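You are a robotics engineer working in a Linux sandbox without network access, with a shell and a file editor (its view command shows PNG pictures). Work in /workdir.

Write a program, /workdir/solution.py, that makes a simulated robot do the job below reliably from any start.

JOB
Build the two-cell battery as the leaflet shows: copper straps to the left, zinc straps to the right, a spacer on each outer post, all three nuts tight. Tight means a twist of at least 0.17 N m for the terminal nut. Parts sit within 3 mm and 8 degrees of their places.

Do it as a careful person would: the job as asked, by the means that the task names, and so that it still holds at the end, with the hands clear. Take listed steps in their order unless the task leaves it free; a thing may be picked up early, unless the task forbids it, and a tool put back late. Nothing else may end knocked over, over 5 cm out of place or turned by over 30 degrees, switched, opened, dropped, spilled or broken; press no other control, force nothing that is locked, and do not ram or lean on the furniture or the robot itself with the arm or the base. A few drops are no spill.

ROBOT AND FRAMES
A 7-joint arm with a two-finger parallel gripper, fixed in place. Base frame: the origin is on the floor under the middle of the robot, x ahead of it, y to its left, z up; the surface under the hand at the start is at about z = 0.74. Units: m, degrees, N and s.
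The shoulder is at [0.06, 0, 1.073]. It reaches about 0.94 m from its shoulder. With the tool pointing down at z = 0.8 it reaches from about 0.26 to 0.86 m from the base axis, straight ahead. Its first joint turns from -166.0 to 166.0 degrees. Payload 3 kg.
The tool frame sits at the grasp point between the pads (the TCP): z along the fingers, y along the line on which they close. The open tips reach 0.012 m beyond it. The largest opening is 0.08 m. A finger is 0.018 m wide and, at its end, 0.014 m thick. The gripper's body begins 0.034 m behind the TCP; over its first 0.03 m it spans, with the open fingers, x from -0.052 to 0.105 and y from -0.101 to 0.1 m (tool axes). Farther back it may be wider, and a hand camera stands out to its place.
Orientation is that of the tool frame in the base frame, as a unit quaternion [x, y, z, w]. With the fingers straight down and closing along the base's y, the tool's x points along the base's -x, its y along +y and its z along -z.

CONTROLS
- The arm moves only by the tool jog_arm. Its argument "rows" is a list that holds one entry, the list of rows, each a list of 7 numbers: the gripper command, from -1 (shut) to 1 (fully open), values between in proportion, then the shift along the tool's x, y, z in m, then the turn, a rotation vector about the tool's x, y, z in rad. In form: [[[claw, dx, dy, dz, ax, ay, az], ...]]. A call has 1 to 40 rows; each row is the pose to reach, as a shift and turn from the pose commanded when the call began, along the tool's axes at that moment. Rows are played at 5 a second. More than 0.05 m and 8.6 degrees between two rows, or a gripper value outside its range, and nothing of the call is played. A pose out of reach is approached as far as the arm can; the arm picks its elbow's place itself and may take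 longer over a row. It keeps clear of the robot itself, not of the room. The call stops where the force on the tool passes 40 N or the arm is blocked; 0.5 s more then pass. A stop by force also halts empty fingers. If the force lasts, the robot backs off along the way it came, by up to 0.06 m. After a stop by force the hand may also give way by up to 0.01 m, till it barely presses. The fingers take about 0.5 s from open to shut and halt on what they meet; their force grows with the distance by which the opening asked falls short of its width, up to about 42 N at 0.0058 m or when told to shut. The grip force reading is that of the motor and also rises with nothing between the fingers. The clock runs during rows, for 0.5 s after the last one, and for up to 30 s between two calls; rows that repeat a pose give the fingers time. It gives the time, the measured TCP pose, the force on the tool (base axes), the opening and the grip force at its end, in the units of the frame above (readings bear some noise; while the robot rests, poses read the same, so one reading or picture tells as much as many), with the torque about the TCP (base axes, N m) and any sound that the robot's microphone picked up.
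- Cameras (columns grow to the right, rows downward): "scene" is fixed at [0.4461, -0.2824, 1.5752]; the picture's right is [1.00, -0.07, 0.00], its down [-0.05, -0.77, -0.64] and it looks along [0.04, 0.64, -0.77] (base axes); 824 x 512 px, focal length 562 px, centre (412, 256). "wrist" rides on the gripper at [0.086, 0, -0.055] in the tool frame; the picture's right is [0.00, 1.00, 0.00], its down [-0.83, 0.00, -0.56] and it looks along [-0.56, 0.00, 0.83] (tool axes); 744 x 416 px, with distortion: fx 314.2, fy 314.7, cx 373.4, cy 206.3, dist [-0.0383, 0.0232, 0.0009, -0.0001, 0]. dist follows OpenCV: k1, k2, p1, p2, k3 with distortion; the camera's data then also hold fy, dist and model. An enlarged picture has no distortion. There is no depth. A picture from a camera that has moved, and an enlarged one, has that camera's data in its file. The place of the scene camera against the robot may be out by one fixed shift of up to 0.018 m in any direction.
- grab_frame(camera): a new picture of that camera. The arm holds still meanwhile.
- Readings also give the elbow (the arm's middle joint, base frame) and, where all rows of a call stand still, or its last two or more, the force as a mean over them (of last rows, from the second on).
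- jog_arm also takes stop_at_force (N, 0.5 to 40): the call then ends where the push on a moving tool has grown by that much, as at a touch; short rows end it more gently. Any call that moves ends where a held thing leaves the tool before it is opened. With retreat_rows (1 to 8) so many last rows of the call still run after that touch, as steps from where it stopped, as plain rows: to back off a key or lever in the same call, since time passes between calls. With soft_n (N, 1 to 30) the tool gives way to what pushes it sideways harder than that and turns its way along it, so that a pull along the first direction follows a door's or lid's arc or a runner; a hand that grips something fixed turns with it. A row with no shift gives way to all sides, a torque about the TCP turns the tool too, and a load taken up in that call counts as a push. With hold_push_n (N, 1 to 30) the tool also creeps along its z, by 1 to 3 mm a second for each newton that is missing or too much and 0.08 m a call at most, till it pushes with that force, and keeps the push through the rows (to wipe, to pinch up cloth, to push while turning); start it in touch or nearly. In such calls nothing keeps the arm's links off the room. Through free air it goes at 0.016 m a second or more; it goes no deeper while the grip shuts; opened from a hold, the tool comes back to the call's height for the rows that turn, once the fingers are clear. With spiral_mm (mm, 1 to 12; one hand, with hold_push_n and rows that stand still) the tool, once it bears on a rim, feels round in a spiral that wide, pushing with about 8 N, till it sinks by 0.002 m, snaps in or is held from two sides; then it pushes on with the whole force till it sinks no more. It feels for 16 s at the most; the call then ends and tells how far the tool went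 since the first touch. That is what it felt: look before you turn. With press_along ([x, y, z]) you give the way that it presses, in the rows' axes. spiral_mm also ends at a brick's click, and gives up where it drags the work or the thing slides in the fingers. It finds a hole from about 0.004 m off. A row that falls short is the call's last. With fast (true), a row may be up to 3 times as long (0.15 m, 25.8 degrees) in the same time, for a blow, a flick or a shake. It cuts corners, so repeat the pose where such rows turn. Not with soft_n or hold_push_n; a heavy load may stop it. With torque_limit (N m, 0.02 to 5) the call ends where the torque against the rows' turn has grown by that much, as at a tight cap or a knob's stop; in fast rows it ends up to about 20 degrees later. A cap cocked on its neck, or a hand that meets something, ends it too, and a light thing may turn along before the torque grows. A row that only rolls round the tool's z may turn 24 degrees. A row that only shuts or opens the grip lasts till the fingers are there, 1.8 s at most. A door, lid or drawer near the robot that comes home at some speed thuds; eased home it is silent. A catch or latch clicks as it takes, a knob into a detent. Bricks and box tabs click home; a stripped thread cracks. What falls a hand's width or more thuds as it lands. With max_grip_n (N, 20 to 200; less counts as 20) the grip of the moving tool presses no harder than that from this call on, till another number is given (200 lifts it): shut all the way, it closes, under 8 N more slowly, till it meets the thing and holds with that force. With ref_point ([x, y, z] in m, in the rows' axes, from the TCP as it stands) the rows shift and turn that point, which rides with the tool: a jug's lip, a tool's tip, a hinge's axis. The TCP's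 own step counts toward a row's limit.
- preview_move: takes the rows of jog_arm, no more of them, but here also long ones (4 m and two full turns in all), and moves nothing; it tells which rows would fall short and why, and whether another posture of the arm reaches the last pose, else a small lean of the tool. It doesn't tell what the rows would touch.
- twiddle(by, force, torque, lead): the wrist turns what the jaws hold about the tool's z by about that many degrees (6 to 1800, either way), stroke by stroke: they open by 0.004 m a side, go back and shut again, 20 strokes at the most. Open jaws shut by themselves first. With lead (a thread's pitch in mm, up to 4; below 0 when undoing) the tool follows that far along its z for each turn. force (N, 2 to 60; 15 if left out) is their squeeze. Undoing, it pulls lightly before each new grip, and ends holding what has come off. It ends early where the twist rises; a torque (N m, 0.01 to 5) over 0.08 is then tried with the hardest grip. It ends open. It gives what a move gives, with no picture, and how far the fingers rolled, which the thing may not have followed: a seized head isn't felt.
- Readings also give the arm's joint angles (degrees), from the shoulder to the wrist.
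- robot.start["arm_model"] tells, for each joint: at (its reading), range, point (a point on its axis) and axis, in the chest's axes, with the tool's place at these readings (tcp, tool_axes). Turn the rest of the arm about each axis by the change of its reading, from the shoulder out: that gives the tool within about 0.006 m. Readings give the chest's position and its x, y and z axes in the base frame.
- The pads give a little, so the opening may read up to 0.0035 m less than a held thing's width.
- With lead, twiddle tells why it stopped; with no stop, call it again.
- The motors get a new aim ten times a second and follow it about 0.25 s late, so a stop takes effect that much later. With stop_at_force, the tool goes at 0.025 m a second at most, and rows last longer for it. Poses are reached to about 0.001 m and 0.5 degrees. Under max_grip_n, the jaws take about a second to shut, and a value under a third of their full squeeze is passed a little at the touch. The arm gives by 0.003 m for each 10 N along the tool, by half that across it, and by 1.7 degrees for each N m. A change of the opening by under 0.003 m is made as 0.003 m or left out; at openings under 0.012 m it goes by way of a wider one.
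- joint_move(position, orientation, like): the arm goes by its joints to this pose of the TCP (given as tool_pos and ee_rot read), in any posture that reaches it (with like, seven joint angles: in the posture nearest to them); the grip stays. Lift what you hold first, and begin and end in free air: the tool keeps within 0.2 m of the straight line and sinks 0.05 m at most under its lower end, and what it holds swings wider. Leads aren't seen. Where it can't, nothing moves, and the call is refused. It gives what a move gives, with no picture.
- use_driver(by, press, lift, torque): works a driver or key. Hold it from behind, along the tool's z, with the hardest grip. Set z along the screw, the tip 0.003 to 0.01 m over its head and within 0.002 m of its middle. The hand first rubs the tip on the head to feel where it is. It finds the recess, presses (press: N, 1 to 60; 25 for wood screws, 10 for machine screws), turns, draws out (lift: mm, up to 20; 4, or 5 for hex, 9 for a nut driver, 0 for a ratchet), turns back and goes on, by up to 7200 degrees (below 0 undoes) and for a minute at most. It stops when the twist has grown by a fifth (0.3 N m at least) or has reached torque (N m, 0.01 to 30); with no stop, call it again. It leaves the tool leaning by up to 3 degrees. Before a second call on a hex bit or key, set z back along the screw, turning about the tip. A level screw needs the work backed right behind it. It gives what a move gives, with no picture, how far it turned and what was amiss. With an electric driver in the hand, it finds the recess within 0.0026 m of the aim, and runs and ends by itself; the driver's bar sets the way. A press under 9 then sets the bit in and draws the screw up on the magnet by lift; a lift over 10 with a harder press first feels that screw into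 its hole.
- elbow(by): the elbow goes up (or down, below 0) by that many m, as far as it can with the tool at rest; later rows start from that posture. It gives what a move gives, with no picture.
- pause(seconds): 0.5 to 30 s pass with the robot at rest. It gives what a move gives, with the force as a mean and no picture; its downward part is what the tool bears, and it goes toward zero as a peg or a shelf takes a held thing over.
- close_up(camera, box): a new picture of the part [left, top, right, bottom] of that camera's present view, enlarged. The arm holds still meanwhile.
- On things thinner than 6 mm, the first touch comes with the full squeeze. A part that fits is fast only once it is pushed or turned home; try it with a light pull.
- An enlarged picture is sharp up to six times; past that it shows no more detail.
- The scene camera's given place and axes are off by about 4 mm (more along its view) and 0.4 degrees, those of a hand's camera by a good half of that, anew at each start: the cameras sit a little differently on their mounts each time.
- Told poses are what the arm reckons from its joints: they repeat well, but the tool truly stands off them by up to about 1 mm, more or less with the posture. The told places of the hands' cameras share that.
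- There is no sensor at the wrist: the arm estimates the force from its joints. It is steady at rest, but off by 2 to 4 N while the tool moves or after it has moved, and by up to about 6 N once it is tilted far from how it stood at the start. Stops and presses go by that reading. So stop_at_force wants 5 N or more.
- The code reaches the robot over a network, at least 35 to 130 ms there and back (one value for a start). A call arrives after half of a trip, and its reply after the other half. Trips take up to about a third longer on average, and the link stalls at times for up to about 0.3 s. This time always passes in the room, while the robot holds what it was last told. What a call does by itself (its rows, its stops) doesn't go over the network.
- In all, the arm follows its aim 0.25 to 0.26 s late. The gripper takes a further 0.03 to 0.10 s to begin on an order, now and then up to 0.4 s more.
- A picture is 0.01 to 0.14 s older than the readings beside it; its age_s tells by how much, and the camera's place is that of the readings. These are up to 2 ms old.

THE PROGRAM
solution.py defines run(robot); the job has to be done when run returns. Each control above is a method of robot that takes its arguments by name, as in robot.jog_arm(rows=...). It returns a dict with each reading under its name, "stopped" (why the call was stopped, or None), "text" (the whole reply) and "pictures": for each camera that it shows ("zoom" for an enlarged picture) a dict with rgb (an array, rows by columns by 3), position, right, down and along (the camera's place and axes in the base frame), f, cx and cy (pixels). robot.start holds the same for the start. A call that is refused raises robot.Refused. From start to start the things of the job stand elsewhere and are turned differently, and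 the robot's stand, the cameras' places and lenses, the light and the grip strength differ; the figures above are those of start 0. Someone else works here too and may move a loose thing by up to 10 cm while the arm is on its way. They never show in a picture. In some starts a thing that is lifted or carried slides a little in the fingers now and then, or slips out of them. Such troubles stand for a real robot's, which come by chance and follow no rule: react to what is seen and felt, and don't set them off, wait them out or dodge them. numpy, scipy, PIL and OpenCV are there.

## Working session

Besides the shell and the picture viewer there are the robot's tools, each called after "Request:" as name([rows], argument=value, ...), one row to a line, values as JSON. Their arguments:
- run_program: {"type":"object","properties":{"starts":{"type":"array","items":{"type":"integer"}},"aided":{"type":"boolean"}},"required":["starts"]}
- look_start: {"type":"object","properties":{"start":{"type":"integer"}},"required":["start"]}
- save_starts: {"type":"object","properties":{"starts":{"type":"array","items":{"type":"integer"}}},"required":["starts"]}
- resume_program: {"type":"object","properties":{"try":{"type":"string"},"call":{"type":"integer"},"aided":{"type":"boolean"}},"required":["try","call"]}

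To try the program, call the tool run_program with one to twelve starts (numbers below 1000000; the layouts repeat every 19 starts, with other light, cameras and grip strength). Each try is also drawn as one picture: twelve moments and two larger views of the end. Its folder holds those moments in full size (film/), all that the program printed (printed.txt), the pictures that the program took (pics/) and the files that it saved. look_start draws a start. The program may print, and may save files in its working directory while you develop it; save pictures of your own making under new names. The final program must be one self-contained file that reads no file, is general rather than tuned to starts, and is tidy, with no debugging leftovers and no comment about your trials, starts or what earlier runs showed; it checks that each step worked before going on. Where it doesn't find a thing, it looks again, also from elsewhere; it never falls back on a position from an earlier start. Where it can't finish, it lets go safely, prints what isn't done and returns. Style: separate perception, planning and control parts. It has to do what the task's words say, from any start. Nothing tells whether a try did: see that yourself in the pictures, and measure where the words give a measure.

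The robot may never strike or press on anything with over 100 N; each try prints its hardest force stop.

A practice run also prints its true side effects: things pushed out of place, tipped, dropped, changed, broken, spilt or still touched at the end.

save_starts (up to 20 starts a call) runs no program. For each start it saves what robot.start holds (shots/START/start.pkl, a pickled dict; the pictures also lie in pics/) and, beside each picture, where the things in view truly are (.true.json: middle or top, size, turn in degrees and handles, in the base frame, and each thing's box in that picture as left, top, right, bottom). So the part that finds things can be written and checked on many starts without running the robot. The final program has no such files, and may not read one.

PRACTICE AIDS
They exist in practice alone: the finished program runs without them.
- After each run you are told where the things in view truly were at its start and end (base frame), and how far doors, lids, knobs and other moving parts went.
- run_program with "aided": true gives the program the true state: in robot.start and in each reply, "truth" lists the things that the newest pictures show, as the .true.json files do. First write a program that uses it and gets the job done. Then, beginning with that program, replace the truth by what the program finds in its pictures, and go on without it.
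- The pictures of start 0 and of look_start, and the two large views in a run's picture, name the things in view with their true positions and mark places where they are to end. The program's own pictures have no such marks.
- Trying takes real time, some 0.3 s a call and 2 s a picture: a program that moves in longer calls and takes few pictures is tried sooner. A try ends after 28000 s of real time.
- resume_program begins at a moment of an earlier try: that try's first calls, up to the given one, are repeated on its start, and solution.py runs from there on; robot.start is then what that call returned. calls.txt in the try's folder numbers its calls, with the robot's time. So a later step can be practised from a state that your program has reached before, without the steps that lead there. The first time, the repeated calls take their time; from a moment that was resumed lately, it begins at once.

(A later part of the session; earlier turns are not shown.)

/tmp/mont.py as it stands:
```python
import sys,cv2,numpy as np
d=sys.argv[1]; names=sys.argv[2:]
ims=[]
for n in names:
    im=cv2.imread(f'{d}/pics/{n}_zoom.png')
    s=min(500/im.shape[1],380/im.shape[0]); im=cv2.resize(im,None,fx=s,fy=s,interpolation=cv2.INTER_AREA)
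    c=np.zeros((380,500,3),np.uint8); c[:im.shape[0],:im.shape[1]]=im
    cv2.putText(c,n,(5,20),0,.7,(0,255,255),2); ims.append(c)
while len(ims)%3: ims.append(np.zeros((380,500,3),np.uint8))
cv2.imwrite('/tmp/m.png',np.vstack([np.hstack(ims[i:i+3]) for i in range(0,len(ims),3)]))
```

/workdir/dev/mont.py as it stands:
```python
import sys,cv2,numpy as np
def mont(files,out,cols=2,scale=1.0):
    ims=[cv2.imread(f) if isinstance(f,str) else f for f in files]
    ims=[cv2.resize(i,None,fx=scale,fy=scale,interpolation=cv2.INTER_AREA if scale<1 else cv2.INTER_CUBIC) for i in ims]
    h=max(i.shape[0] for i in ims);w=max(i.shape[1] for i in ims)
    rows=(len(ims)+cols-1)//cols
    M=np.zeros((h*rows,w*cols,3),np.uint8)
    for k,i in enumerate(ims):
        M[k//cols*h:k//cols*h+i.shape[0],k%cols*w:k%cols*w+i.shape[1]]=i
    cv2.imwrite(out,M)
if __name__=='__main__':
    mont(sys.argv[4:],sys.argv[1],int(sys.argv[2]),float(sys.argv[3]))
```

View /workdir/runs/040_start195/film.png

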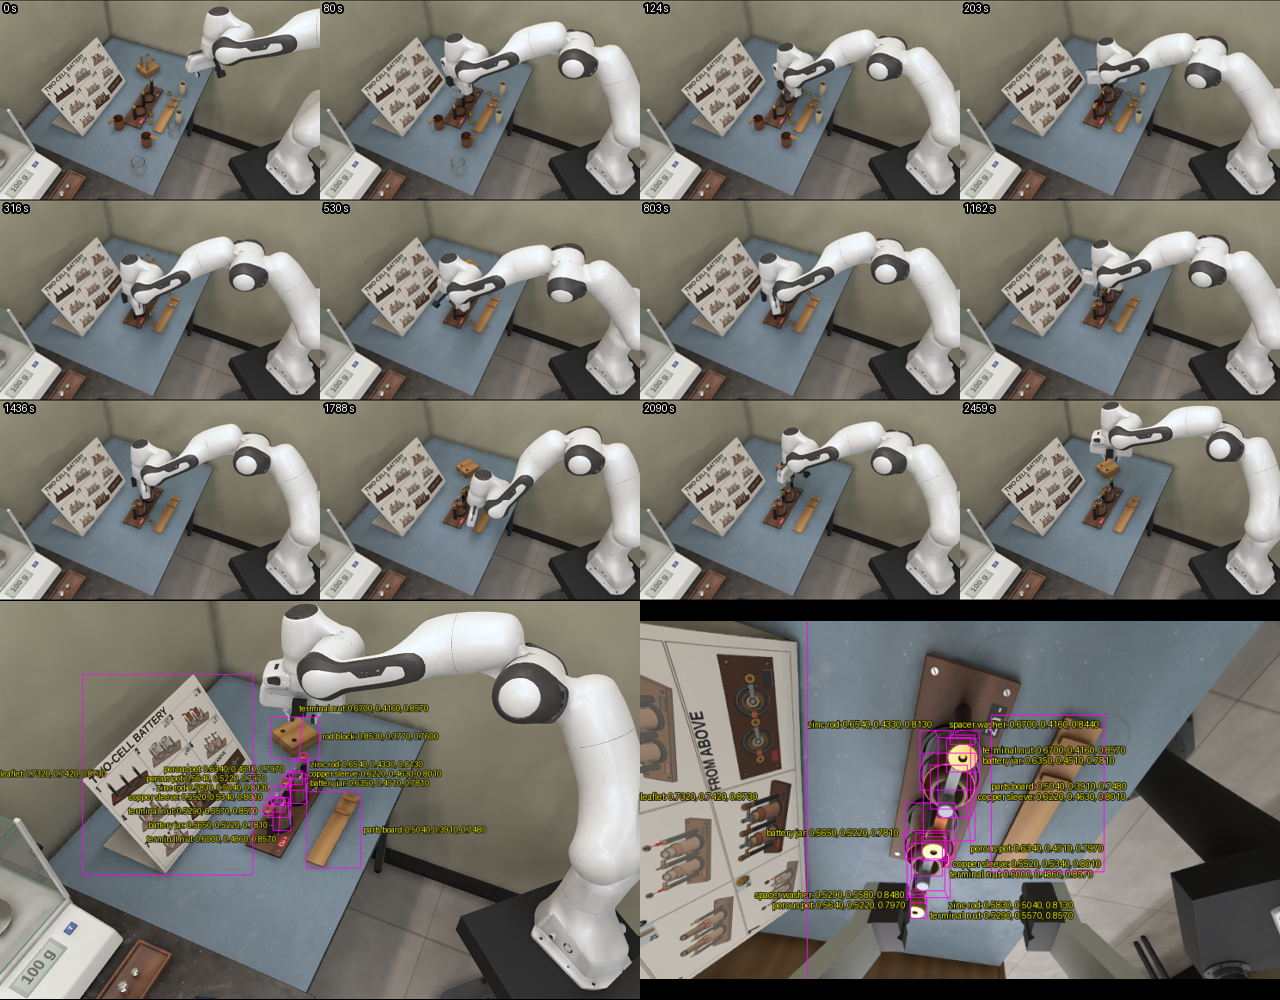

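```bash
cd /workdir; for s in 193 194 195 196 197 198; do echo "$s twiddles $(grep -c twiddle runs/040_start$s/calls.txt)"; cat runs/040_start$s/printed.txt; done; ls runs/040_start195/film
```

```text
193 twiddles 10
The battery is built and its three nuts are tight.
194 twiddles 10
right nut: the nut is not where it should be
The battery is built and its three nuts are tight.
195 twiddles 12
The battery is built and its three nuts are tight.
196 twiddles 10
The battery is built and its three nuts are tight.
197 twiddles 9
The battery is built and its three nuts are tight.
198 twiddles 9
right jar: the jar is not where it should be
The battery is built and its three nuts are tight.
00_0s.png
01_80s.png
02_124s.png
03_203s.png
04_316s.png
05_530s.png
06_803s.png
07_1162s.png
08_1436s.png
09_1788s.png
10_2090s.png
11_2459s.png
```

Request:
run_program(starts=[199,200,201,202,203,204])

```text
start 199: the program ran to its end; ended at 1644 s after 480 calls; force stops 0; side effects: none; picture: runs/041_start199/film.png
truly, at the start (base frame, m): battery jar middle [0.503, 0.553, 0.769], turned -166.0 degrees; copper sleeve middle [0.586, 0.475, 0.785], turned -58.0 degrees; porous pot middle [0.641, 0.228, 0.781], turned -177.0 degrees; zinc rod middle [0.779, 0.255, 0.797], turned -45.0 degrees; spacer washer middle [0.551, 0.197, 0.758], turned -43.0 degrees; battery jar middle [0.198, 0.487, 0.769], turned -159.0 degrees; copper sleeve middle [0.305, 0.615, 0.785], turned -57.0 degrees; porous pot middle [0.653, 0.394, 0.781], turned 144.0 degrees; zinc rod middle [0.816, 0.292, 0.797], turned -45.0 degrees; spacer washer middle [0.588, 0.163, 0.758], turned -43.0 degrees; terminal nut middle [0.462, 0.337, 0.751], turned 134.0 degrees; terminal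 nut middle [0.475, 0.266, 0.755], turned -43.0 degrees; terminal nut middle [0.417, 0.237, 0.747], turned -37.0 degrees; parts board middle [0.514, 0.231, 0.748], turned -43.0 degrees
truly, at the end (base frame, m): battery jar middle [0.6, 0.345, 0.781], turned -119.0 degrees; copper sleeve middle [0.587, 0.357, 0.801], turned -45.0 degrees; porous pot middle [0.529, 0.416, 0.797], turned -102.0 degrees; zinc rod middle [0.548, 0.398, 0.813], turned -45.0 degrees; spacer washer middle [0.635, 0.31, 0.844], turned -14.0 degrees; battery jar middle [0.53, 0.416, 0.781], turned -97.0 degrees; copper sleeve middle [0.517, 0.428, 0.801], turned -45.0 degrees; porous pot middle [0.601, 0.345, 0.797], turned -123.0 degrees; zinc rod middle [0.618, 0.327, 0.813], turned -46.0 degrees; spacer washer middle [0.494, 0.451, 0.848], turned -2.0 degrees; terminal nut middle [0.635, 0.31, 0.857], turned 89.0 degrees; terminal nut middle [0.564, 0.38, 0.857], turned -12.0 degrees; terminal nut middle [0.494, 0.451, 0.857], turned 5.0 degrees; parts board middle [0.514, 0.231, 0.748], turned -43.0 degrees; rod block middle [0.797, 0.274, 0.76], turned -45.0 degrees; leaflet middle [0.847, 0.506, 0.873], turned -52.0 degrees
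truly, parts that move: lab balance tare button slides from 0 (shut) to 2 (open) mm: -0 at the start, -0 to -0 on the way, -0 at the end; lab balance side door slides from 0 (shut) to 108 (open) mm: 0 at the start, 0 to 0 on the way, 0 at the end
left jar: the jar is not where it should be
The battery is built and its three nuts are tight.

start 200: the program ran to its end; ended at 1653 s after 546 calls; force stops 0; side effects: none; picture: runs/041_start200/film.png
truly, at the start (base frame, m): battery jar middle [0.407, 0.52, 0.769], turned 126.0 degrees; copper sleeve middle [0.197, 0.369, 0.785], turned 79.0 degrees; porous pot middle [0.532, 0.405, 0.781], turned 37.0 degrees; zinc rod middle [0.718, 0.152, 0.797], turned -42.0 degrees; spacer washer middle [0.477, 0.199, 0.758], turned -48.0 degrees; battery jar middle [0.116, 0.462, 0.769], turned 111.0 degrees; copper sleeve middle [0.291, 0.598, 0.785], turned 30.0 degrees; porous pot middle [0.456, 0.1, 0.781], turned 112.0 degrees; zinc rod middle [0.753, 0.191, 0.797], turned -42.0 degrees; spacer washer middle [0.51, 0.162, 0.758], turned -48.0 degrees; terminal nut middle [0.371, 0.199, 0.747], turned 124.0 degrees; terminal nut middle [0.379, 0.311, 0.755], turned -179.0 degrees; terminal nut middle [0.294, 0.328, 0.747], turned 163.0 degrees; parts board middle [0.444, 0.237, 0.748], turned -48.0 degrees; rod block middle [0.735, 0.172, 0.76], turned -42.0 degrees
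truly, at the end (base frame, m): battery jar middle [0.459, 0.345, 0.781], turned 171.0 degrees; copper sleeve middle [0.446, 0.357, 0.801], turned -46.0 degrees; porous pot middle [0.529, 0.274, 0.797], turned -23.0 degrees; zinc rod middle [0.547, 0.256, 0.813], turned -46.0 degrees; spacer washer middle [0.564, 0.239, 0.844], turned -15.0 degrees; battery jar middle [0.53, 0.274, 0.781], turned 66.0 degrees; copper sleeve middle [0.517, 0.286, 0.801], turned -45.0 degrees; porous pot middle [0.459, 0.345, 0.797], turned -173.0 degrees; zinc rod middle [0.477, 0.326, 0.813], turned -46.0 degrees; spacer washer middle [0.423, 0.38, 0.848], turned -8.0 degrees; terminal nut middle [0.423, 0.38, 0.857], turned 130.0 degrees; terminal nut middle [0.564, 0.239, 0.857], turned 168.0 degrees; terminal nut middle [0.494, 0.31, 0.857], turned 144.0 degrees; parts board middle [0.444, 0.237, 0.748], turned -48.0 degrees; rod block middle [0.735, 0.172, 0.76], turned -42.0 degrees; leaflet middle [0.761, 0.497, 0.873], turned -37.0 degrees
truly, parts that move: lab balance tare button slides from 0 (shut) to 2 (open) mm: -0 at the start, -0 to -0 on the way, -0 at the end; lab balance side door slides from 0 (shut) to 108 (open) mm: 0 at the start, 0 to 0 on the way, 0 at the end
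left copper sleeve: the copper sleeve is not where it should be
The battery is built and its three nuts are tight.

start 201: the program ran to its end; ended at 1389 s after 438 calls; force stops 0; side effects: none; picture: runs/041_start201/film.png
truly, at the start (base frame, m): battery jar middle [0.131, 0.623, 0.769], turned -26.0 degrees; copper sleeve middle [0.332, 0.617, 0.785], turned -62.0 degrees; porous pot middle [0.513, 0.323, 0.781], turned 121.0 degrees; zinc rod middle [0.703, 0.361, 0.797], turned -14.0 degrees; spacer washer middle [0.441, 0.292, 0.758], turned -42.0 degrees; battery jar middle [0.288, 0.475, 0.769], turned -84.0 degrees; copper sleeve middle [0.489, 0.544, 0.785], turned 66.0 degrees; porous pot middle [0.593, 0.238, 0.781], turned 34.0 degrees; zinc rod middle [0.716, 0.411, 0.797], turned -14.0 degrees; spacer washer middle [0.478, 0.258, 0.758], turned -42.0 degrees; terminal nut middle [0.194, 0.505, 0.747], turned 55.0 degrees; terminal nut middle [0.333, 0.297, 0.747], turned 83.0 degrees; terminal nut middle [0.467, 0.355, 0.747], turned -151.0 degrees
truly, at the end (base frame, m): battery jar middle [0.528, 0.416, 0.781], turned -168.0 degrees; copper sleeve middle [0.517, 0.428, 0.801], turned -45.0 degrees; porous pot middle [0.529, 0.415, 0.797], turned 166.0 degrees; zinc rod middle [0.548, 0.397, 0.813], turned -45.0 degrees; spacer washer middle [0.564, 0.381, 0.844], turned -27.0 degrees; battery jar middle [0.459, 0.486, 0.781], turned -25.0 degrees; copper sleeve middle [0.446, 0.498, 0.801], turned -45.0 degrees; porous pot middle [0.458, 0.487, 0.797], turned 91.0 degrees; zinc rod middle [0.477, 0.468, 0.813], turned -45.0 degrees; spacer washer middle [0.423, 0.522, 0.848], turned 2.0 degrees; terminal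 nut middle [0.494, 0.451, 0.857], turned -11.0 degrees; terminal nut middle [0.423, 0.522, 0.857], turned 92.0 degrees; terminal nut middle [0.564, 0.38, 0.857], turned -77.0 degrees; rod block middle [0.708, 0.386, 0.76], turned -14.0 degrees; parts board middle [0.404, 0.325, 0.748], turned -42.0 degrees; leaflet middle [0.74, 0.643, 0.873], turned -49.0 degrees
truly, parts that move: lab balance tare button slides from 0 (shut) to 2 (open) mm: -0 at the start, -0 to -0 on the way, -0 at the end; lab balance side door slides from 0 (shut) to 108 (open) mm: 0 at the start, 0 to 0 on the way, 0 at the end
The battery is built and its three nuts are tight.

start 202: the program ran to its end; ended at 1376 s after 426 calls; force stops 0; side effects: none; picture: runs/041_start202/film.png
truly, at the start (base frame, m): battery jar middle [0.143, 0.679, 0.769], turned -14.0 degrees; copper sleeve middle [0.516, 0.597, 0.785], turned 74.0 degrees; porous pot middle [0.666, 0.146, 0.781], turned -56.0 degrees; zinc rod middle [0.693, 0.336, 0.797], turned -46.0 degrees; spacer washer middle [0.395, 0.446, 0.758], turned -48.0 degrees; battery jar middle [0.322, 0.675, 0.769], turned -176.0 degrees; copper sleeve middle [0.287, 0.826, 0.785], turned -93.0 degrees; porous pot middle [0.627, 0.551, 0.781], turned 159.0 degrees; zinc rod middle [0.731, 0.372, 0.797], turned -46.0 degrees; spacer washer middle [0.428, 0.409, 0.758], turned -48.0 degrees; terminal nut middle [0.255, 0.463, 0.747], turned -81.0 degrees; terminal nut middle [0.322, 0.407, 0.747], turned -126.0 degrees; terminal nut middle [0.473, 0.334, 0.747], turned -176.0 degrees
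truly, at the end (base frame, m): battery jar middle [0.458, 0.558, 0.781], turned -163.0 degrees; copper sleeve middle [0.446, 0.57, 0.801], turned -45.0 degrees; porous pot middle [0.529, 0.486, 0.797], turned 112.0 degrees; zinc rod middle [0.547, 0.468, 0.813], turned -46.0 degrees; spacer washer middle [0.564, 0.452, 0.844], turned -4.0 degrees; battery jar middle [0.529, 0.486, 0.781], turned -118.0 degrees; copper sleeve middle [0.516, 0.499, 0.801], turned -45.0 degrees; porous pot middle [0.458, 0.557, 0.797], turned -174.0 degrees; zinc rod middle [0.477, 0.539, 0.813], turned -45.0 degrees; spacer washer middle [0.423, 0.593, 0.848], turned 11.0 degrees; terminal nut middle [0.564, 0.451, 0.857], turned -97.0 degrees; terminal nut middle [0.494, 0.522, 0.857], turned -132.0 degrees; terminal nut middle [0.423, 0.593, 0.857], turned -145.0 degrees; rod block middle [0.711, 0.355, 0.76], turned -46.0 degrees; parts board middle [0.362, 0.484, 0.748], turned -48.0 degrees; leaflet middle [0.763, 0.684, 0.873], turned -44.0 degrees
left nut: the part slipped out of the fingers
The battery is built and its three nuts are tight.

start 203: the program ran to its end; ended at 1339 s after 425 calls; force stops 0; side effects: none; picture: runs/041_start203/film.png
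truly, at the start (base frame, m): battery jar middle [0.103, 0.486, 0.769], turned 72.0 degrees; copper sleeve middle [0.418, 0.554, 0.785], turned 162.0 degrees; porous pot middle [0.493, 0.207, 0.781], turned 104.0 degrees; zinc rod middle [0.637, 0.289, 0.797], turned -28.0 degrees; spacer washer middle [0.334, 0.255, 0.758], turned -41.0 degrees; battery jar middle [0.226, 0.535, 0.769], turned 91.0 degrees; copper sleeve middle [0.336, 0.639, 0.785], turned 13.0 degrees; porous pot middle [0.442, 0.244, 0.781], turned -163.0 degrees; zinc rod middle [0.662, 0.335, 0.797], turned -28.0 degrees; spacer washer middle [0.371, 0.222, 0.758], turned -41.0 degrees; terminal nut middle [0.289, 0.393, 0.747], turned 110.0 degrees; terminal nut middle [0.244, 0.341, 0.755], turned 68.0 degrees; terminal nut middle [0.338, 0.349, 0.747], turned -163.0 degrees; parts board middle [0.296, 0.288, 0.748], turned -41.0 degrees
truly, at the end (base frame, m): battery jar middle [0.388, 0.416, 0.781], turned 43.0 degrees; copper sleeve middle [0.446, 0.357, 0.801], turned -45.0 degrees; porous pot middle [0.458, 0.345, 0.797], turned 165.0 degrees; zinc rod middle [0.477, 0.327, 0.813], turned -46.0 degrees; spacer washer middle [0.494, 0.31, 0.844], turned -27.0 degrees; battery jar middle [0.458, 0.345, 0.781], turned 151.0 degrees; copper sleeve middle [0.375, 0.428, 0.801], turned -45.0 degrees; porous pot middle [0.387, 0.416, 0.797], turned -118.0 degrees; zinc rod middle [0.406, 0.397, 0.813], turned -45.0 degrees; terminal nut middle [0.423, 0.381, 0.857], turned 151.0 degrees; terminal nut middle [0.352, 0.451, 0.857], turned 55.0 degrees; terminal nut middle [0.493, 0.31, 0.857], turned -103.0 degrees; rod block middle [0.648, 0.312, 0.76], turned -28.0 degrees; parts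 board middle [0.296, 0.288, 0.748], turned -41.0 degrees; leaflet middle [0.654, 0.574, 0.873], turned -48.0 degrees
truly, parts that move: lab balance tare button slides from 0 (shut) to 2 (open) mm: -0 at the start, -0 to -0 on the way, -0 at the end
The battery is built and its three nuts are tight.

start 204: the program ran to its end; ended at 2035 s after 642 calls; force stops 0; side effects: none; picture: runs/041_start204/film.png
truly, at the start (base frame, m): battery jar middle [0.198, 0.681, 0.769], turned -39.0 degrees; copper sleeve middle [0.529, 0.699, 0.785], turned -160.0 degrees; porous pot middle [0.694, 0.571, 0.781], turned -80.0 degrees; zinc rod middle [0.711, 0.382, 0.797], turned -62.0 degrees; spacer washer middle [0.477, 0.352, 0.758], turned -52.0 degrees; battery jar middle [0.098, 0.63, 0.769], turned 84.0 degrees; copper sleeve middle [0.591, 0.589, 0.785], turned 2.0 degrees; porous pot middle [0.629, 0.253, 0.781], turned -127.0 degrees; zinc rod middle [0.757, 0.407, 0.797], turned -62.0 degrees; spacer washer middle [0.508, 0.313, 0.758], turned -52.0 degrees; terminal nut middle [0.277, 0.566, 0.747], turned 95.0 degrees; terminal nut middle [0.254, 0.474, 0.747], turned -130.0 degrees; terminal nut middle [0.318, 0.418, 0.747], turned -160.0 degrees; parts board middle [0.446, 0.391, 0.748], turned -52.0 degrees
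truly, at the end (base frame, m): battery jar middle [0.458, 0.558, 0.781], turned -54.0 degrees; copper sleeve middle [0.516, 0.499, 0.801], turned -45.0 degrees; porous pot middle [0.529, 0.486, 0.797], turned 8.0 degrees; zinc rod middle [0.476, 0.539, 0.813], turned -45.0 degrees; spacer washer middle [0.564, 0.452, 0.844], turned -8.0 degrees; battery jar middle [0.529, 0.486, 0.781], turned 64.0 degrees; copper sleeve middle [0.446, 0.569, 0.801], turned -45.0 degrees; porous pot middle [0.459, 0.557, 0.797], turned -60.0 degrees; zinc rod middle [0.547, 0.468, 0.813], turned -46.0 degrees; spacer washer middle [0.423, 0.593, 0.848], turned 4.0 degrees; terminal nut middle [0.423, 0.593, 0.857], turned 81.0 degrees; terminal nut middle [0.564, 0.451, 0.857], turned 72.0 degrees; terminal nut middle [0.493, 0.522, 0.857], turned -133.0 degrees; parts board middle [0.446, 0.391, 0.748], turned -52.0 degrees; rod block middle [0.734, 0.396, 0.76], turned -62.0 degrees; leaflet middle [0.744, 0.736, 0.873], turned -42.0 degrees
left jar: the jar is not where it should be
left nut: the part slipped out of the fingers
left nut: the part slipped out of the fingers
The battery is built and its three nuts are tight.
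```

```bash
cd /workdir; grep -n -E "twiddle" runs/041_start203/calls.txt | head -3; ls runs/041_start203/pics | grep png | tr '\n' ' '
```

```text
231:231 545.8 s twiddle
240:240 632.2 s twiddle
277:277 733.6 s twiddle
000_scene.png 000_wrist.png 002_zoom.png 005_zoom.png 007_zoom.png 010_zoom.png 012_zoom.png 015_zoom.png 017_zoom.png 020_zoom.png 022_zoom.png 025_zoom.png 028_zoom.png 035_zoom.png 047_zoom.png 050_zoom.png 056_zoom.png 068_zoom.png 072_zoom.png 078_zoom.png 083_zoom.png 085_zoom.png 087_zoom.png 093_zoom.png 097_zoom.png 105_zoom.png 108_zoom.png 111_zoom.png 114_zoom.png 119_zoom.png 122_zoom.png 127_zoom.png 135_zoom.png 138_zoom.png 143_zoom.png 152_zoom.png 154_zoom.png 160_zoom.png 164_zoom.png 171_zoom.png 173_zoom.png 179_zoom.png 182_zoom.png 188_zoom.png 191_zoom.png 196_zoom.png 200_zoom.png 204_zoom.png 206_zoom.png 211_zoom.png 213_zoom.png 219_zoom.png 223_zoom.png 226_zoom.png 228_zoom.png 231_zoom.png 235_zoom.png 238_zoom.png 240_zoom.png 245_zoom.png 246_zoom.png 249_zoom.png 254_zoom.png 256_zoom.png 264_zoom.png 274_zoom.png 282_zoom.png 322_zoom.png 325_zoom.png 330_zoom.png 334_zoom.png 341_zoom.png 351_zoom.png 359_zoom.png 398_zoom.png 400_zoom.png 405_zoom.png 409_zoom.png 415_zoom.png 425_zoom.png 433_zoom.png 471_zoom.png 
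```

View /workdir/runs/041_start204/film.png

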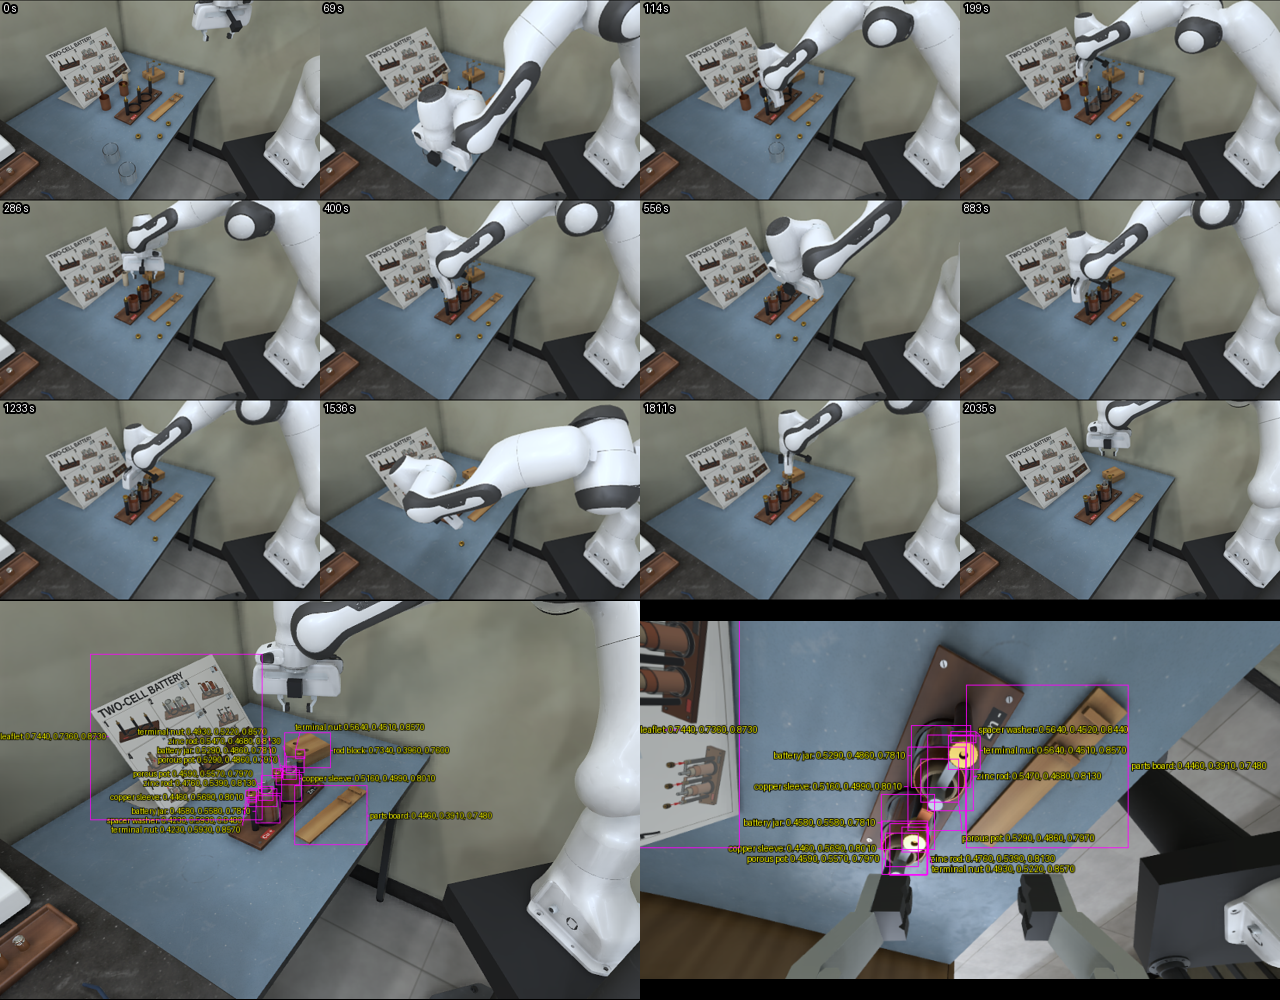

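```bash
cd /workdir; python /tmp/mont.py runs/041_start203 179 182 254 264 282 322
```

```text
(no output)
```

View /tmp/m.png

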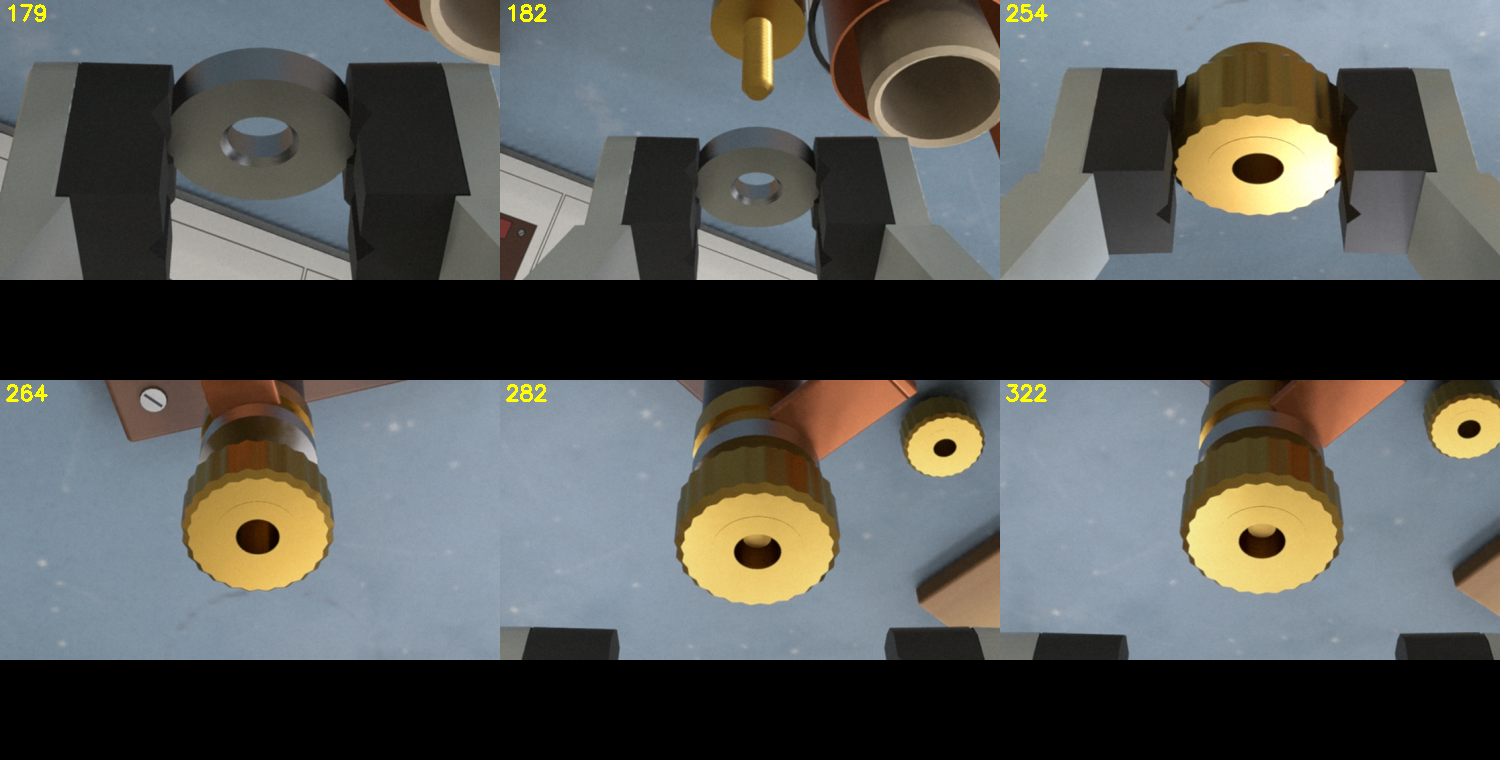

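Request:
run_program(starts=[205,206,207,208,209,210,211])

```text
start 205: the program ran to its end; ended at 1416 s after 417 calls; force stops 0; side effects: none; picture: runs/042_start205/film.png
truly, at the start (base frame, m): battery jar middle [0.308, 0.432, 0.769], turned -117.0 degrees; copper sleeve middle [0.228, 0.589, 0.785], turned -65.0 degrees; porous pot middle [0.678, 0.415, 0.781], turned -57.0 degrees; zinc rod middle [0.816, 0.264, 0.797], turned -42.0 degrees; spacer washer middle [0.53, 0.279, 0.758], turned -44.0 degrees; battery jar middle [0.204, 0.47, 0.769], turned 31.0 degrees; copper sleeve middle [0.352, 0.533, 0.785], turned 34.0 degrees; porous pot middle [0.627, 0.084, 0.781], turned 14.0 degrees; zinc rod middle [0.851, 0.303, 0.797], turned -42.0 degrees; spacer washer middle [0.566, 0.244, 0.758], turned -44.0 degrees; terminal nut middle [0.43, 0.287, 0.747], turned -35.0 degrees; terminal nut middle [0.336, 0.366, 0.747], turned 137.0 degrees; terminal nut middle [0.496, 0.166, 0.747], turned -57.0 degrees; parts board middle [0.494, 0.314, 0.748], turned -44.0 degrees
truly, at the end (base frame, m): battery jar middle [0.529, 0.416, 0.781], turned -72.0 degrees; copper sleeve middle [0.586, 0.357, 0.801], turned -46.0 degrees; porous pot middle [0.6, 0.345, 0.797], turned 33.0 degrees; zinc rod middle [0.547, 0.398, 0.813], turned -46.0 degrees; spacer washer middle [0.635, 0.31, 0.844], turned -14.0 degrees; battery jar middle [0.599, 0.345, 0.781], turned 2.0 degrees; copper sleeve middle [0.517, 0.427, 0.801], turned -45.0 degrees; porous pot middle [0.529, 0.416, 0.797], turned 89.0 degrees; zinc rod middle [0.618, 0.327, 0.813], turned -46.0 degrees; spacer washer middle [0.494, 0.451, 0.848], turned 1.0 degrees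; terminal nut middle [0.494, 0.451, 0.857], turned -44.0 degrees; terminal nut middle [0.635, 0.31, 0.857], turned 138.0 degrees; terminal nut middle [0.564, 0.38, 0.857], turned -12.0 degrees; parts board middle [0.494, 0.314, 0.748], turned -44.0 degrees; rod block middle [0.833, 0.284, 0.76], turned -42.0 degrees; leaflet middle [0.834, 0.572, 0.873], turned -43.0 degrees
The battery is built and its three nuts are tight.

start 206: the program ran to its end; ended at 1443 s after 451 calls; force stops 0; side effects: none; picture: runs/042_start206/film.png
truly, at the start (base frame, m): battery jar middle [0.388, 0.545, 0.769], turned -160.0 degrees; copper sleeve middle [0.273, 0.511, 0.785], turned -150.0 degrees; porous pot middle [0.668, 0.064, 0.781], turned -152.0 degrees; zinc rod middle [0.754, 0.311, 0.797], turned -50.0 degrees; spacer washer middle [0.469, 0.285, 0.758], turned -45.0 degrees; battery jar middle [0.147, 0.53, 0.769], turned -98.0 degrees; copper sleeve middle [0.339, 0.731, 0.785], turned -28.0 degrees; porous pot middle [0.774, 0.2, 0.781], turned 121.0 degrees; zinc rod middle [0.794, 0.344, 0.797], turned -50.0 degrees; spacer washer middle [0.504, 0.25, 0.758], turned -45.0 degrees; terminal nut middle [0.256, 0.403, 0.747], turned -143.0 degrees; terminal nut middle [0.293, 0.434, 0.747], turned 146.0 degrees; terminal nut middle [0.545, 0.282, 0.747], turned 6.0 degrees; parts board middle [0.433, 0.32, 0.748], turned -45.0 degrees
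truly, at the end (base frame, m): battery jar middle [0.565, 0.38, 0.781], turned 142.0 degrees; copper sleeve middle [0.482, 0.463, 0.801], turned -46.0 degrees; porous pot middle [0.564, 0.38, 0.797], turned -110.0 degrees; zinc rod middle [0.512, 0.433, 0.813], turned -45.0 degrees; spacer washer middle [0.6, 0.346, 0.844], turned -15.0 degrees; battery jar middle [0.494, 0.451, 0.781], turned -53.0 degrees; copper sleeve middle [0.552, 0.393, 0.801], turned -46.0 degrees; porous pot middle [0.494, 0.452, 0.797], turned -164.0 degrees; zinc rod middle [0.583, 0.363, 0.813], turned -45.0 degrees; spacer washer middle [0.459, 0.487, 0.848], turned -2.0 degrees; terminal nut middle [0.529, 0.416, 0.857], turned -127.0 degrees; terminal nut middle [0.458, 0.486, 0.857], turned 152.0 degrees; terminal nut middle [0.6, 0.345, 0.857], turned 64.0 degrees; rod block middle [0.773, 0.328, 0.76], turned -50.0 degrees; parts board middle [0.433, 0.32, 0.748], turned -45.0 degrees; leaflet middle [0.784, 0.609, 0.873], turned -34.0 degrees
truly, parts that move: lab balance tare button slides from 0 (shut) to 2 (open) mm: -0 at the start, -0 to -0 on the way, -0 at the end
right jar: the part slipped out of the fingers
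left copper sleeve: the part slipped out of the fingers
middle nut: the nut is not where it should be
The battery is built and its three nuts are tight.

start 207: the program ran to its end; ended at 1558 s after 499 calls; force stops 0; side effects: none; picture: runs/042_start207/film.png
truly, at the start (base frame, m): battery jar middle [0.312, 0.754, 0.769], turned -111.0 degrees; copper sleeve middle [0.388, 0.569, 0.785], turned 161.0 degrees; porous pot middle [0.311, 0.498, 0.781], turned -85.0 degrees; zinc rod middle [0.778, 0.372, 0.797], turned -38.0 degrees; spacer washer middle [0.565, 0.329, 0.758], turned -42.0 degrees; battery jar middle [0.195, 0.606, 0.769], turned 13.0 degrees; copper sleeve middle [0.488, 0.745, 0.785], turned 91.0 degrees; porous pot middle [0.639, 0.191, 0.781], turned -89.0 degrees; zinc rod middle [0.81, 0.413, 0.797], turned -38.0 degrees; spacer washer middle [0.603, 0.295, 0.758], turned -42.0 degrees; terminal nut middle [0.434, 0.491, 0.747], turned 110.0 degrees; terminal nut middle [0.502, 0.372, 0.755], turned 148.0 degrees; terminal nut middle [0.395, 0.321, 0.747], turned -116.0 degrees; parts board middle [0.528, 0.362, 0.748], turned -42.0 degrees
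truly, at the end (base frame, m): battery jar middle [0.564, 0.451, 0.781], turned -129.0 degrees; copper sleeve middle [0.481, 0.534, 0.801], turned -45.0 degrees; porous pot middle [0.564, 0.451, 0.797], turned -55.0 degrees; zinc rod middle [0.512, 0.503, 0.813], turned -45.0 degrees; spacer washer middle [0.458, 0.558, 0.848], turned 19.0 degrees; battery jar middle [0.493, 0.522, 0.781], turned 57.0 degrees; copper sleeve middle [0.552, 0.464, 0.801], turned -45.0 degrees; porous pot middle [0.493, 0.522, 0.797], turned -11.0 degrees; zinc rod middle [0.583, 0.433, 0.813], turned -46.0 degrees; spacer washer middle [0.6, 0.416, 0.844], turned 7.0 degrees; terminal nut middle [0.6, 0.416, 0.857], turned 25.0 degrees; terminal nut middle [0.529, 0.486, 0.857], turned -159.0 degrees; terminal nut middle [0.458, 0.557, 0.857], turned -75.0 degrees; parts board middle [0.528, 0.362, 0.748], turned -42.0 degrees; rod block middle [0.793, 0.393, 0.76], turned -38.0 degrees; leaflet middle [0.74, 0.725, 0.873], turned -44.0 degrees
truly, parts that move: lab balance tare button slides from 0 (shut) to 2 (open) mm: -0 at the start, -0 to -0 on the way, -0 at the end
left jar: the part slipped out of the fingers
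The battery is built and its three nuts are tight.

start 208: the program ran to its end; ended at 1716 s after 569 calls; force stops 0; side effects: none; picture: runs/042_start208/film.png
truly, at the start (base frame, m): battery jar middle [0.369, 0.328, 0.769], turned -21.0 degrees; copper sleeve middle [0.405, 0.668, 0.785], turned 72.0 degrees; porous pot middle [0.912, 0.31, 0.781], turned -122.0 degrees; zinc rod middle [0.716, 0.144, 0.797], turned -34.0 degrees; spacer washer middle [0.536, 0.294, 0.758], turned -44.0 degrees; battery jar middle [0.319, 0.432, 0.769], turned 162.0 degrees; copper sleeve middle [0.56, 0.583, 0.785], turned 135.0 degrees; porous pot middle [0.623, 0.13, 0.781], turned -14.0 degrees; zinc rod middle [0.745, 0.188, 0.797], turned -34.0 degrees; spacer washer middle [0.572, 0.26, 0.758], turned -44.0 degrees; terminal nut middle [0.453, 0.366, 0.755], turned 172.0 degrees; terminal nut middle [0.518, 0.396, 0.747], turned -173.0 degrees; terminal nut middle [0.467, 0.267, 0.747], turned -121.0 degrees
truly, at the end (base frame, m): battery jar middle [0.635, 0.381, 0.781], turned -127.0 degrees; copper sleeve middle [0.552, 0.464, 0.801], turned -46.0 degrees; porous pot middle [0.634, 0.38, 0.797], turned -23.0 degrees; zinc rod middle [0.654, 0.362, 0.813], turned -46.0 degrees; spacer washer middle [0.67, 0.346, 0.844], turned -27.0 degrees; battery jar middle [0.565, 0.451, 0.781], turned 161.0 degrees; copper sleeve middle [0.622, 0.392, 0.801], turned -46.0 degrees; porous pot middle [0.564, 0.451, 0.797], turned 61.0 degrees; zinc rod middle [0.583, 0.433, 0.813], turned -46.0 degrees; spacer washer middle [0.529, 0.487, 0.848], turned 1.0 degrees; terminal nut middle [0.599, 0.416, 0.857], turned 177.0 degrees; terminal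 nut middle [0.67, 0.345, 0.857], turned -126.0 degrees; terminal nut middle [0.529, 0.487, 0.857], turned -113.0 degrees; parts board middle [0.5, 0.329, 0.748], turned -44.0 degrees; rod block middle [0.73, 0.167, 0.76], turned -34.0 degrees; leaflet middle [0.738, 0.677, 0.873], turned -52.0 degrees
right porous pot: the part slipped out of the fingers
The battery is built and its three nuts are tight.

start 209: the program ran to its end; ended at 1374 s after 427 calls; force stops 0; side effects: none; picture: runs/042_start209/film.png
truly, at the start (base frame, m): battery jar middle [0.373, 0.368, 0.769], turned 110.0 degrees; copper sleeve middle [0.436, 0.468, 0.785], turned -138.0 degrees; porous pot middle [0.671, 0.38, 0.781], turned -132.0 degrees; zinc rod middle [0.751, 0.125, 0.797], turned -58.0 degrees; spacer washer middle [0.511, 0.155, 0.758], turned -46.0 degrees; battery jar middle [0.354, 0.496, 0.769], turned -52.0 degrees; copper sleeve middle [0.387, 0.617, 0.785], turned 36.0 degrees; porous pot middle [0.56, 0.009, 0.781], turned 111.0 degrees; zinc rod middle [0.795, 0.153, 0.797], turned -58.0 degrees; spacer washer middle [0.545, 0.119, 0.758], turned -46.0 degrees; terminal nut middle [0.451, 0.307, 0.747], turned 159.0 degrees; terminal nut middle [0.329, 0.309, 0.747], turned 9.0 degrees; terminal nut middle [0.503, 0.24, 0.747], turned 42.0 degrees
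truly, at the end (base frame, m): battery jar middle [0.6, 0.275, 0.781], turned 126.0 degrees; copper sleeve middle [0.587, 0.287, 0.801], turned -45.0 degrees; porous pot middle [0.6, 0.275, 0.797], turned -71.0 degrees; zinc rod middle [0.618, 0.256, 0.813], turned -45.0 degrees; spacer washer middle [0.635, 0.24, 0.844], turned -32.0 degrees; battery jar middle [0.529, 0.345, 0.781], turned -67.0 degrees; copper sleeve middle [0.517, 0.357, 0.801], turned -45.0 degrees; porous pot middle [0.529, 0.345, 0.797], turned -159.0 degrees; zinc rod middle [0.548, 0.327, 0.813], turned -46.0 degrees; spacer washer middle [0.493, 0.381, 0.848], turned -17.0 degrees; terminal nut middle [0.635, 0.239, 0.857], turned 136.0 degrees; terminal nut middle [0.493, 0.381, 0.857], turned 44.0 degrees; terminal nut middle [0.564, 0.31, 0.857], turned 116.0 degrees; rod block middle [0.772, 0.139, 0.76], turned -57.0 degrees; parts board middle [0.476, 0.191, 0.748], turned -46.0 degrees; leaflet middle [0.721, 0.584, 0.873], turned -59.0 degrees
right jar: the jar is not where it should be
The battery is built and its three nuts are tight.

start 210: the program ran to its end; ended at 1684 s after 567 calls; force stops 0; side effects: none; picture: runs/042_start210/film.png
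truly, at the start (base frame, m): battery jar middle [0.1, 0.586, 0.769], turned 120.0 degrees; copper sleeve middle [0.342, 0.305, 0.785], turned -64.0 degrees; porous pot middle [0.713, 0.453, 0.781], turned -43.0 degrees; zinc rod middle [0.644, 0.3, 0.797], turned -72.0 degrees; spacer washer middle [0.433, 0.32, 0.758], turned -45.0 degrees; battery jar middle [0.244, 0.568, 0.769], turned 87.0 degrees; copper sleeve middle [0.544, 0.534, 0.785], turned -54.0 degrees; porous pot middle [0.52, 0.22, 0.781], turned 17.0 degrees; zinc rod middle [0.693, 0.316, 0.797], turned -72.0 degrees; spacer washer middle [0.469, 0.285, 0.758], turned -45.0 degrees; terminal nut middle [0.355, 0.502, 0.747], turned -53.0 degrees; terminal nut middle [0.38, 0.444, 0.747], turned 144.0 degrees; terminal nut middle [0.416, 0.385, 0.749], turned 28.0 degrees; safety spectacles middle [-0.075, 0.786, 0.924], turned -55.0 degrees; 20 g calibration weight middle [0.092, 0.87, 0.916], turned -45.0 degrees; weight tray middle [0.078, 0.884, 0.907], turned -45.0 degrees
truly, at the end (base frame, m): battery jar middle [0.528, 0.416, 0.781], turned -30.0 degrees; copper sleeve middle [0.446, 0.499, 0.801], turned -45.0 degrees; porous pot middle [0.529, 0.417, 0.797], turned 20.0 degrees; zinc rod middle [0.477, 0.469, 0.813], turned -46.0 degrees; spacer washer middle [0.564, 0.381, 0.844], turned -15.0 degrees; battery jar middle [0.458, 0.486, 0.781], turned 61.0 degrees; copper sleeve middle [0.516, 0.428, 0.801], turned -45.0 degrees; porous pot middle [0.459, 0.486, 0.797], turned 77.0 degrees; zinc rod middle [0.548, 0.398, 0.813], turned -46.0 degrees; terminal nut middle [0.423, 0.522, 0.857], turned -11.0 degrees; terminal nut middle [0.494, 0.451, 0.857], turned 139.0 degrees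; terminal nut middle [0.564, 0.38, 0.857], turned 95.0 degrees; rod block middle [0.668, 0.309, 0.76], turned -72.0 degrees; parts board middle [0.394, 0.36, 0.748], turned -45.0 degrees; leaflet middle [0.776, 0.625, 0.873], turned -43.0 degrees
middle nut: the hand met something on its way to the part
right nut: the part slipped out of the fingers
The battery is built and its three nuts are tight.

start 211: the program ran to its end; ended at 1782 s after 532 calls; force stops 1, the hardest at 40 N; side effects: none; picture: runs/042_start211/film.png
truly, at the start (base frame, m): battery jar middle [0.191, 0.472, 0.769], turned 12.0 degrees; copper sleeve middle [0.402, 0.591, 0.785], turned -10.0 degrees; porous pot middle [0.525, 0.171, 0.781], turned 120.0 degrees; zinc rod middle [0.699, 0.228, 0.797], turned -46.0 degrees; spacer washer middle [0.474, 0.137, 0.758], turned -45.0 degrees; battery jar middle [0.276, 0.224, 0.769], turned -133.0 degrees; copper sleeve middle [0.264, 0.375, 0.785], turned 36.0 degrees; porous pot middle [0.579, 0.078, 0.781], turned -73.0 degrees; zinc rod middle [0.737, 0.264, 0.797], turned -46.0 degrees; spacer washer middle [0.509, 0.102, 0.758], turned -45.0 degrees; terminal nut middle [0.351, 0.327, 0.747], turned -33.0 degrees; terminal nut middle [0.298, 0.287, 0.747], turned -140.0 degrees; terminal nut middle [0.371, 0.135, 0.747], turned -72.0 degrees; 20 g calibration weight middle [0.127, 0.693, 0.916], turned -45.0 degrees; weight tray middle [0.113, 0.707, 0.907], turned -45.0 degrees; 50 g calibration weight middle [0.104, 0.716, 0.92], turned -45.0 degrees
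truly, at the end (base frame, m): battery jar middle [0.564, 0.24, 0.781], turned -4.0 degrees; copper sleeve middle [0.552, 0.251, 0.801], turned -45.0 degrees; porous pot middle [0.493, 0.31, 0.797], turned -166.0 degrees; zinc rod middle [0.583, 0.221, 0.813], turned -46.0 degrees; spacer washer middle [0.599, 0.204, 0.844], turned -30.0 degrees; battery jar middle [0.494, 0.31, 0.781], turned -55.0 degrees; copper sleeve middle [0.482, 0.322, 0.801], turned -45.0 degrees; porous pot middle [0.565, 0.238, 0.797], turned 2.0 degrees; zinc rod middle [0.512, 0.291, 0.813], turned -45.0 degrees; spacer washer middle [0.458, 0.345, 0.848], turned 9.0 degrees; terminal nut middle [0.6, 0.204, 0.857], turned -50.0 degrees; terminal nut middle [0.458, 0.345, 0.857], turned -162.0 degrees; terminal nut middle [0.529, 0.275, 0.857], turned -64.0 degrees; rod block middle [0.717, 0.247, 0.76], turned -46.0 degrees; parts board middle [0.438, 0.172, 0.748], turned -45.0 degrees; leaflet middle [0.747, 0.506, 0.873], turned -51.0 degrees
truly, parts that move: lab balance side door slides from 0 (shut) to 108 (open) mm: 0 at the start, 0 to 0 on the way, 0 at the end
left nut: the hand met something on its way to the part
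The battery is built and its three nuts are tight.
```

```bash
cd /workdir; grep -n -i -E "stop|force" runs/042_start211/calls.txt | head; grep -n twiddle runs/042_start211/calls.txt | head -3; sed -n 205,290p runs/042_start211/calls.txt | awk '{printf "%s:%s:%s ", $1,$2,substr($4,1,3)}'; echo; ls runs/042_start211/pics | grep png | tr '\n' ' ' | sed 's/_zoom.png//g'; echo; ls runs/042_start210/pics | grep png | tr '\n' ' ' | sed 's/_zoom.png//g'; grep -n twiddle runs/042_start210/calls.txt | head -3
```

```text
243:243 608.9 s twiddle
252:252 696.7 s twiddle
295:295 825.3 s twiddle
205:474.7:clo 206:477.4:jog 207:477.5:clo 208:481.3:jog 209:482.2:jog 210:484.9:jog 211:486.2:jog 212:486.3:clo 213:491.7:jog 214:491.8:clo 215:493.2:jog 216:496.9:jog 217:497.7:jog 218:500.3:jog 219:505.8:jog 220:505.9:clo 221:509.8:jog 222:510.0:clo 223:515.1:jog 224:515.2:clo 225:516.6:jog 226:520.2:jog 227:521.2:jog 228:525.5:jog 229:525.5:clo 230:526.6:jog 231:527.6:jog 232:529.0:jog 233:529.1:clo 234:531.0:jog 235:532.0:jog 236:534.9:jog 237:535.8:jog 238:538.4:jog 239:539.8:jog 240:539.9:clo 241:543.7:jog 242:546.1:jog 243:608.9:twi 244:609.7:jog 245:612.3:jog 246:616.5:jog 247:620.5:jog 248:621.9:jog 249:622.0:clo 250:623.9:jog 251:626.5:jog 252:696.7:twi 253:698.0:jog 254:700.5:jog 255:704.1:jog 256:704.2:clo 257:706.1:jog 258:708.5:jog 259:709.5:jog 260:713.1:jog 261:715.9:jog 262:717.5:jog 263:721.2:jog 264:724.0:jog 265:725.2:jog 266:728.8:jog 267:731.5:jog 268:732.5:jog 269:736.3:jog 270:738.9:jog 271:740.3:jog 272:743.9:jog 273:746.7:jog 274:748.1:jog 275:751.7:jog 276:754.5:jog 277:755.7:jog 278:759.5:jog 279:762.1:jog 280:763.1:jog 281:766.7:jog 282:769.5:jog 283:770.7:jog 284:774.3:jog 285:777.1:jog 286:778.3:jog 287:781.9:jog 288:784.7:jog 289:785.9:jog 290:789.7:jog 
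000_scene.png 000_wrist.png 002 005 007 010 012 015 017 020 022 025 028 030 033 035 038 040 043 046 052 063 066 072 081 084 090 094 097 100 105 108 113 118 121 123 129 132 137 148 151 156 165 167 173 177 185 187 192 196 203 205 211 214 216 218 224 226 231 234 236 239 244 246 253 255 257 262 266 274 284 292 338 341 346 350 357 368 376 416 418 423 427 434 443 451 458 504 579 
000_scene.png 000_wrist.png 002 005 007 010 012 015 017 020 022 025 028 034 046 049 057 069 072 078 082 085 087 093 095 101 106 109 111 117 120 125 137 139 145 155 157 163 167 174 176 182 185 192 194 200 204 208 210 215 217 223 227 230 232 238 240 246 249 255 265 273 357 360 367 369 371 373 378 382 390 399 407 489 492 500 502 505 510 513 520 529 537 618 223:223 532.8 s twiddle
232:232 616.8 s twiddle
311:311 824.4 s twiddle
```

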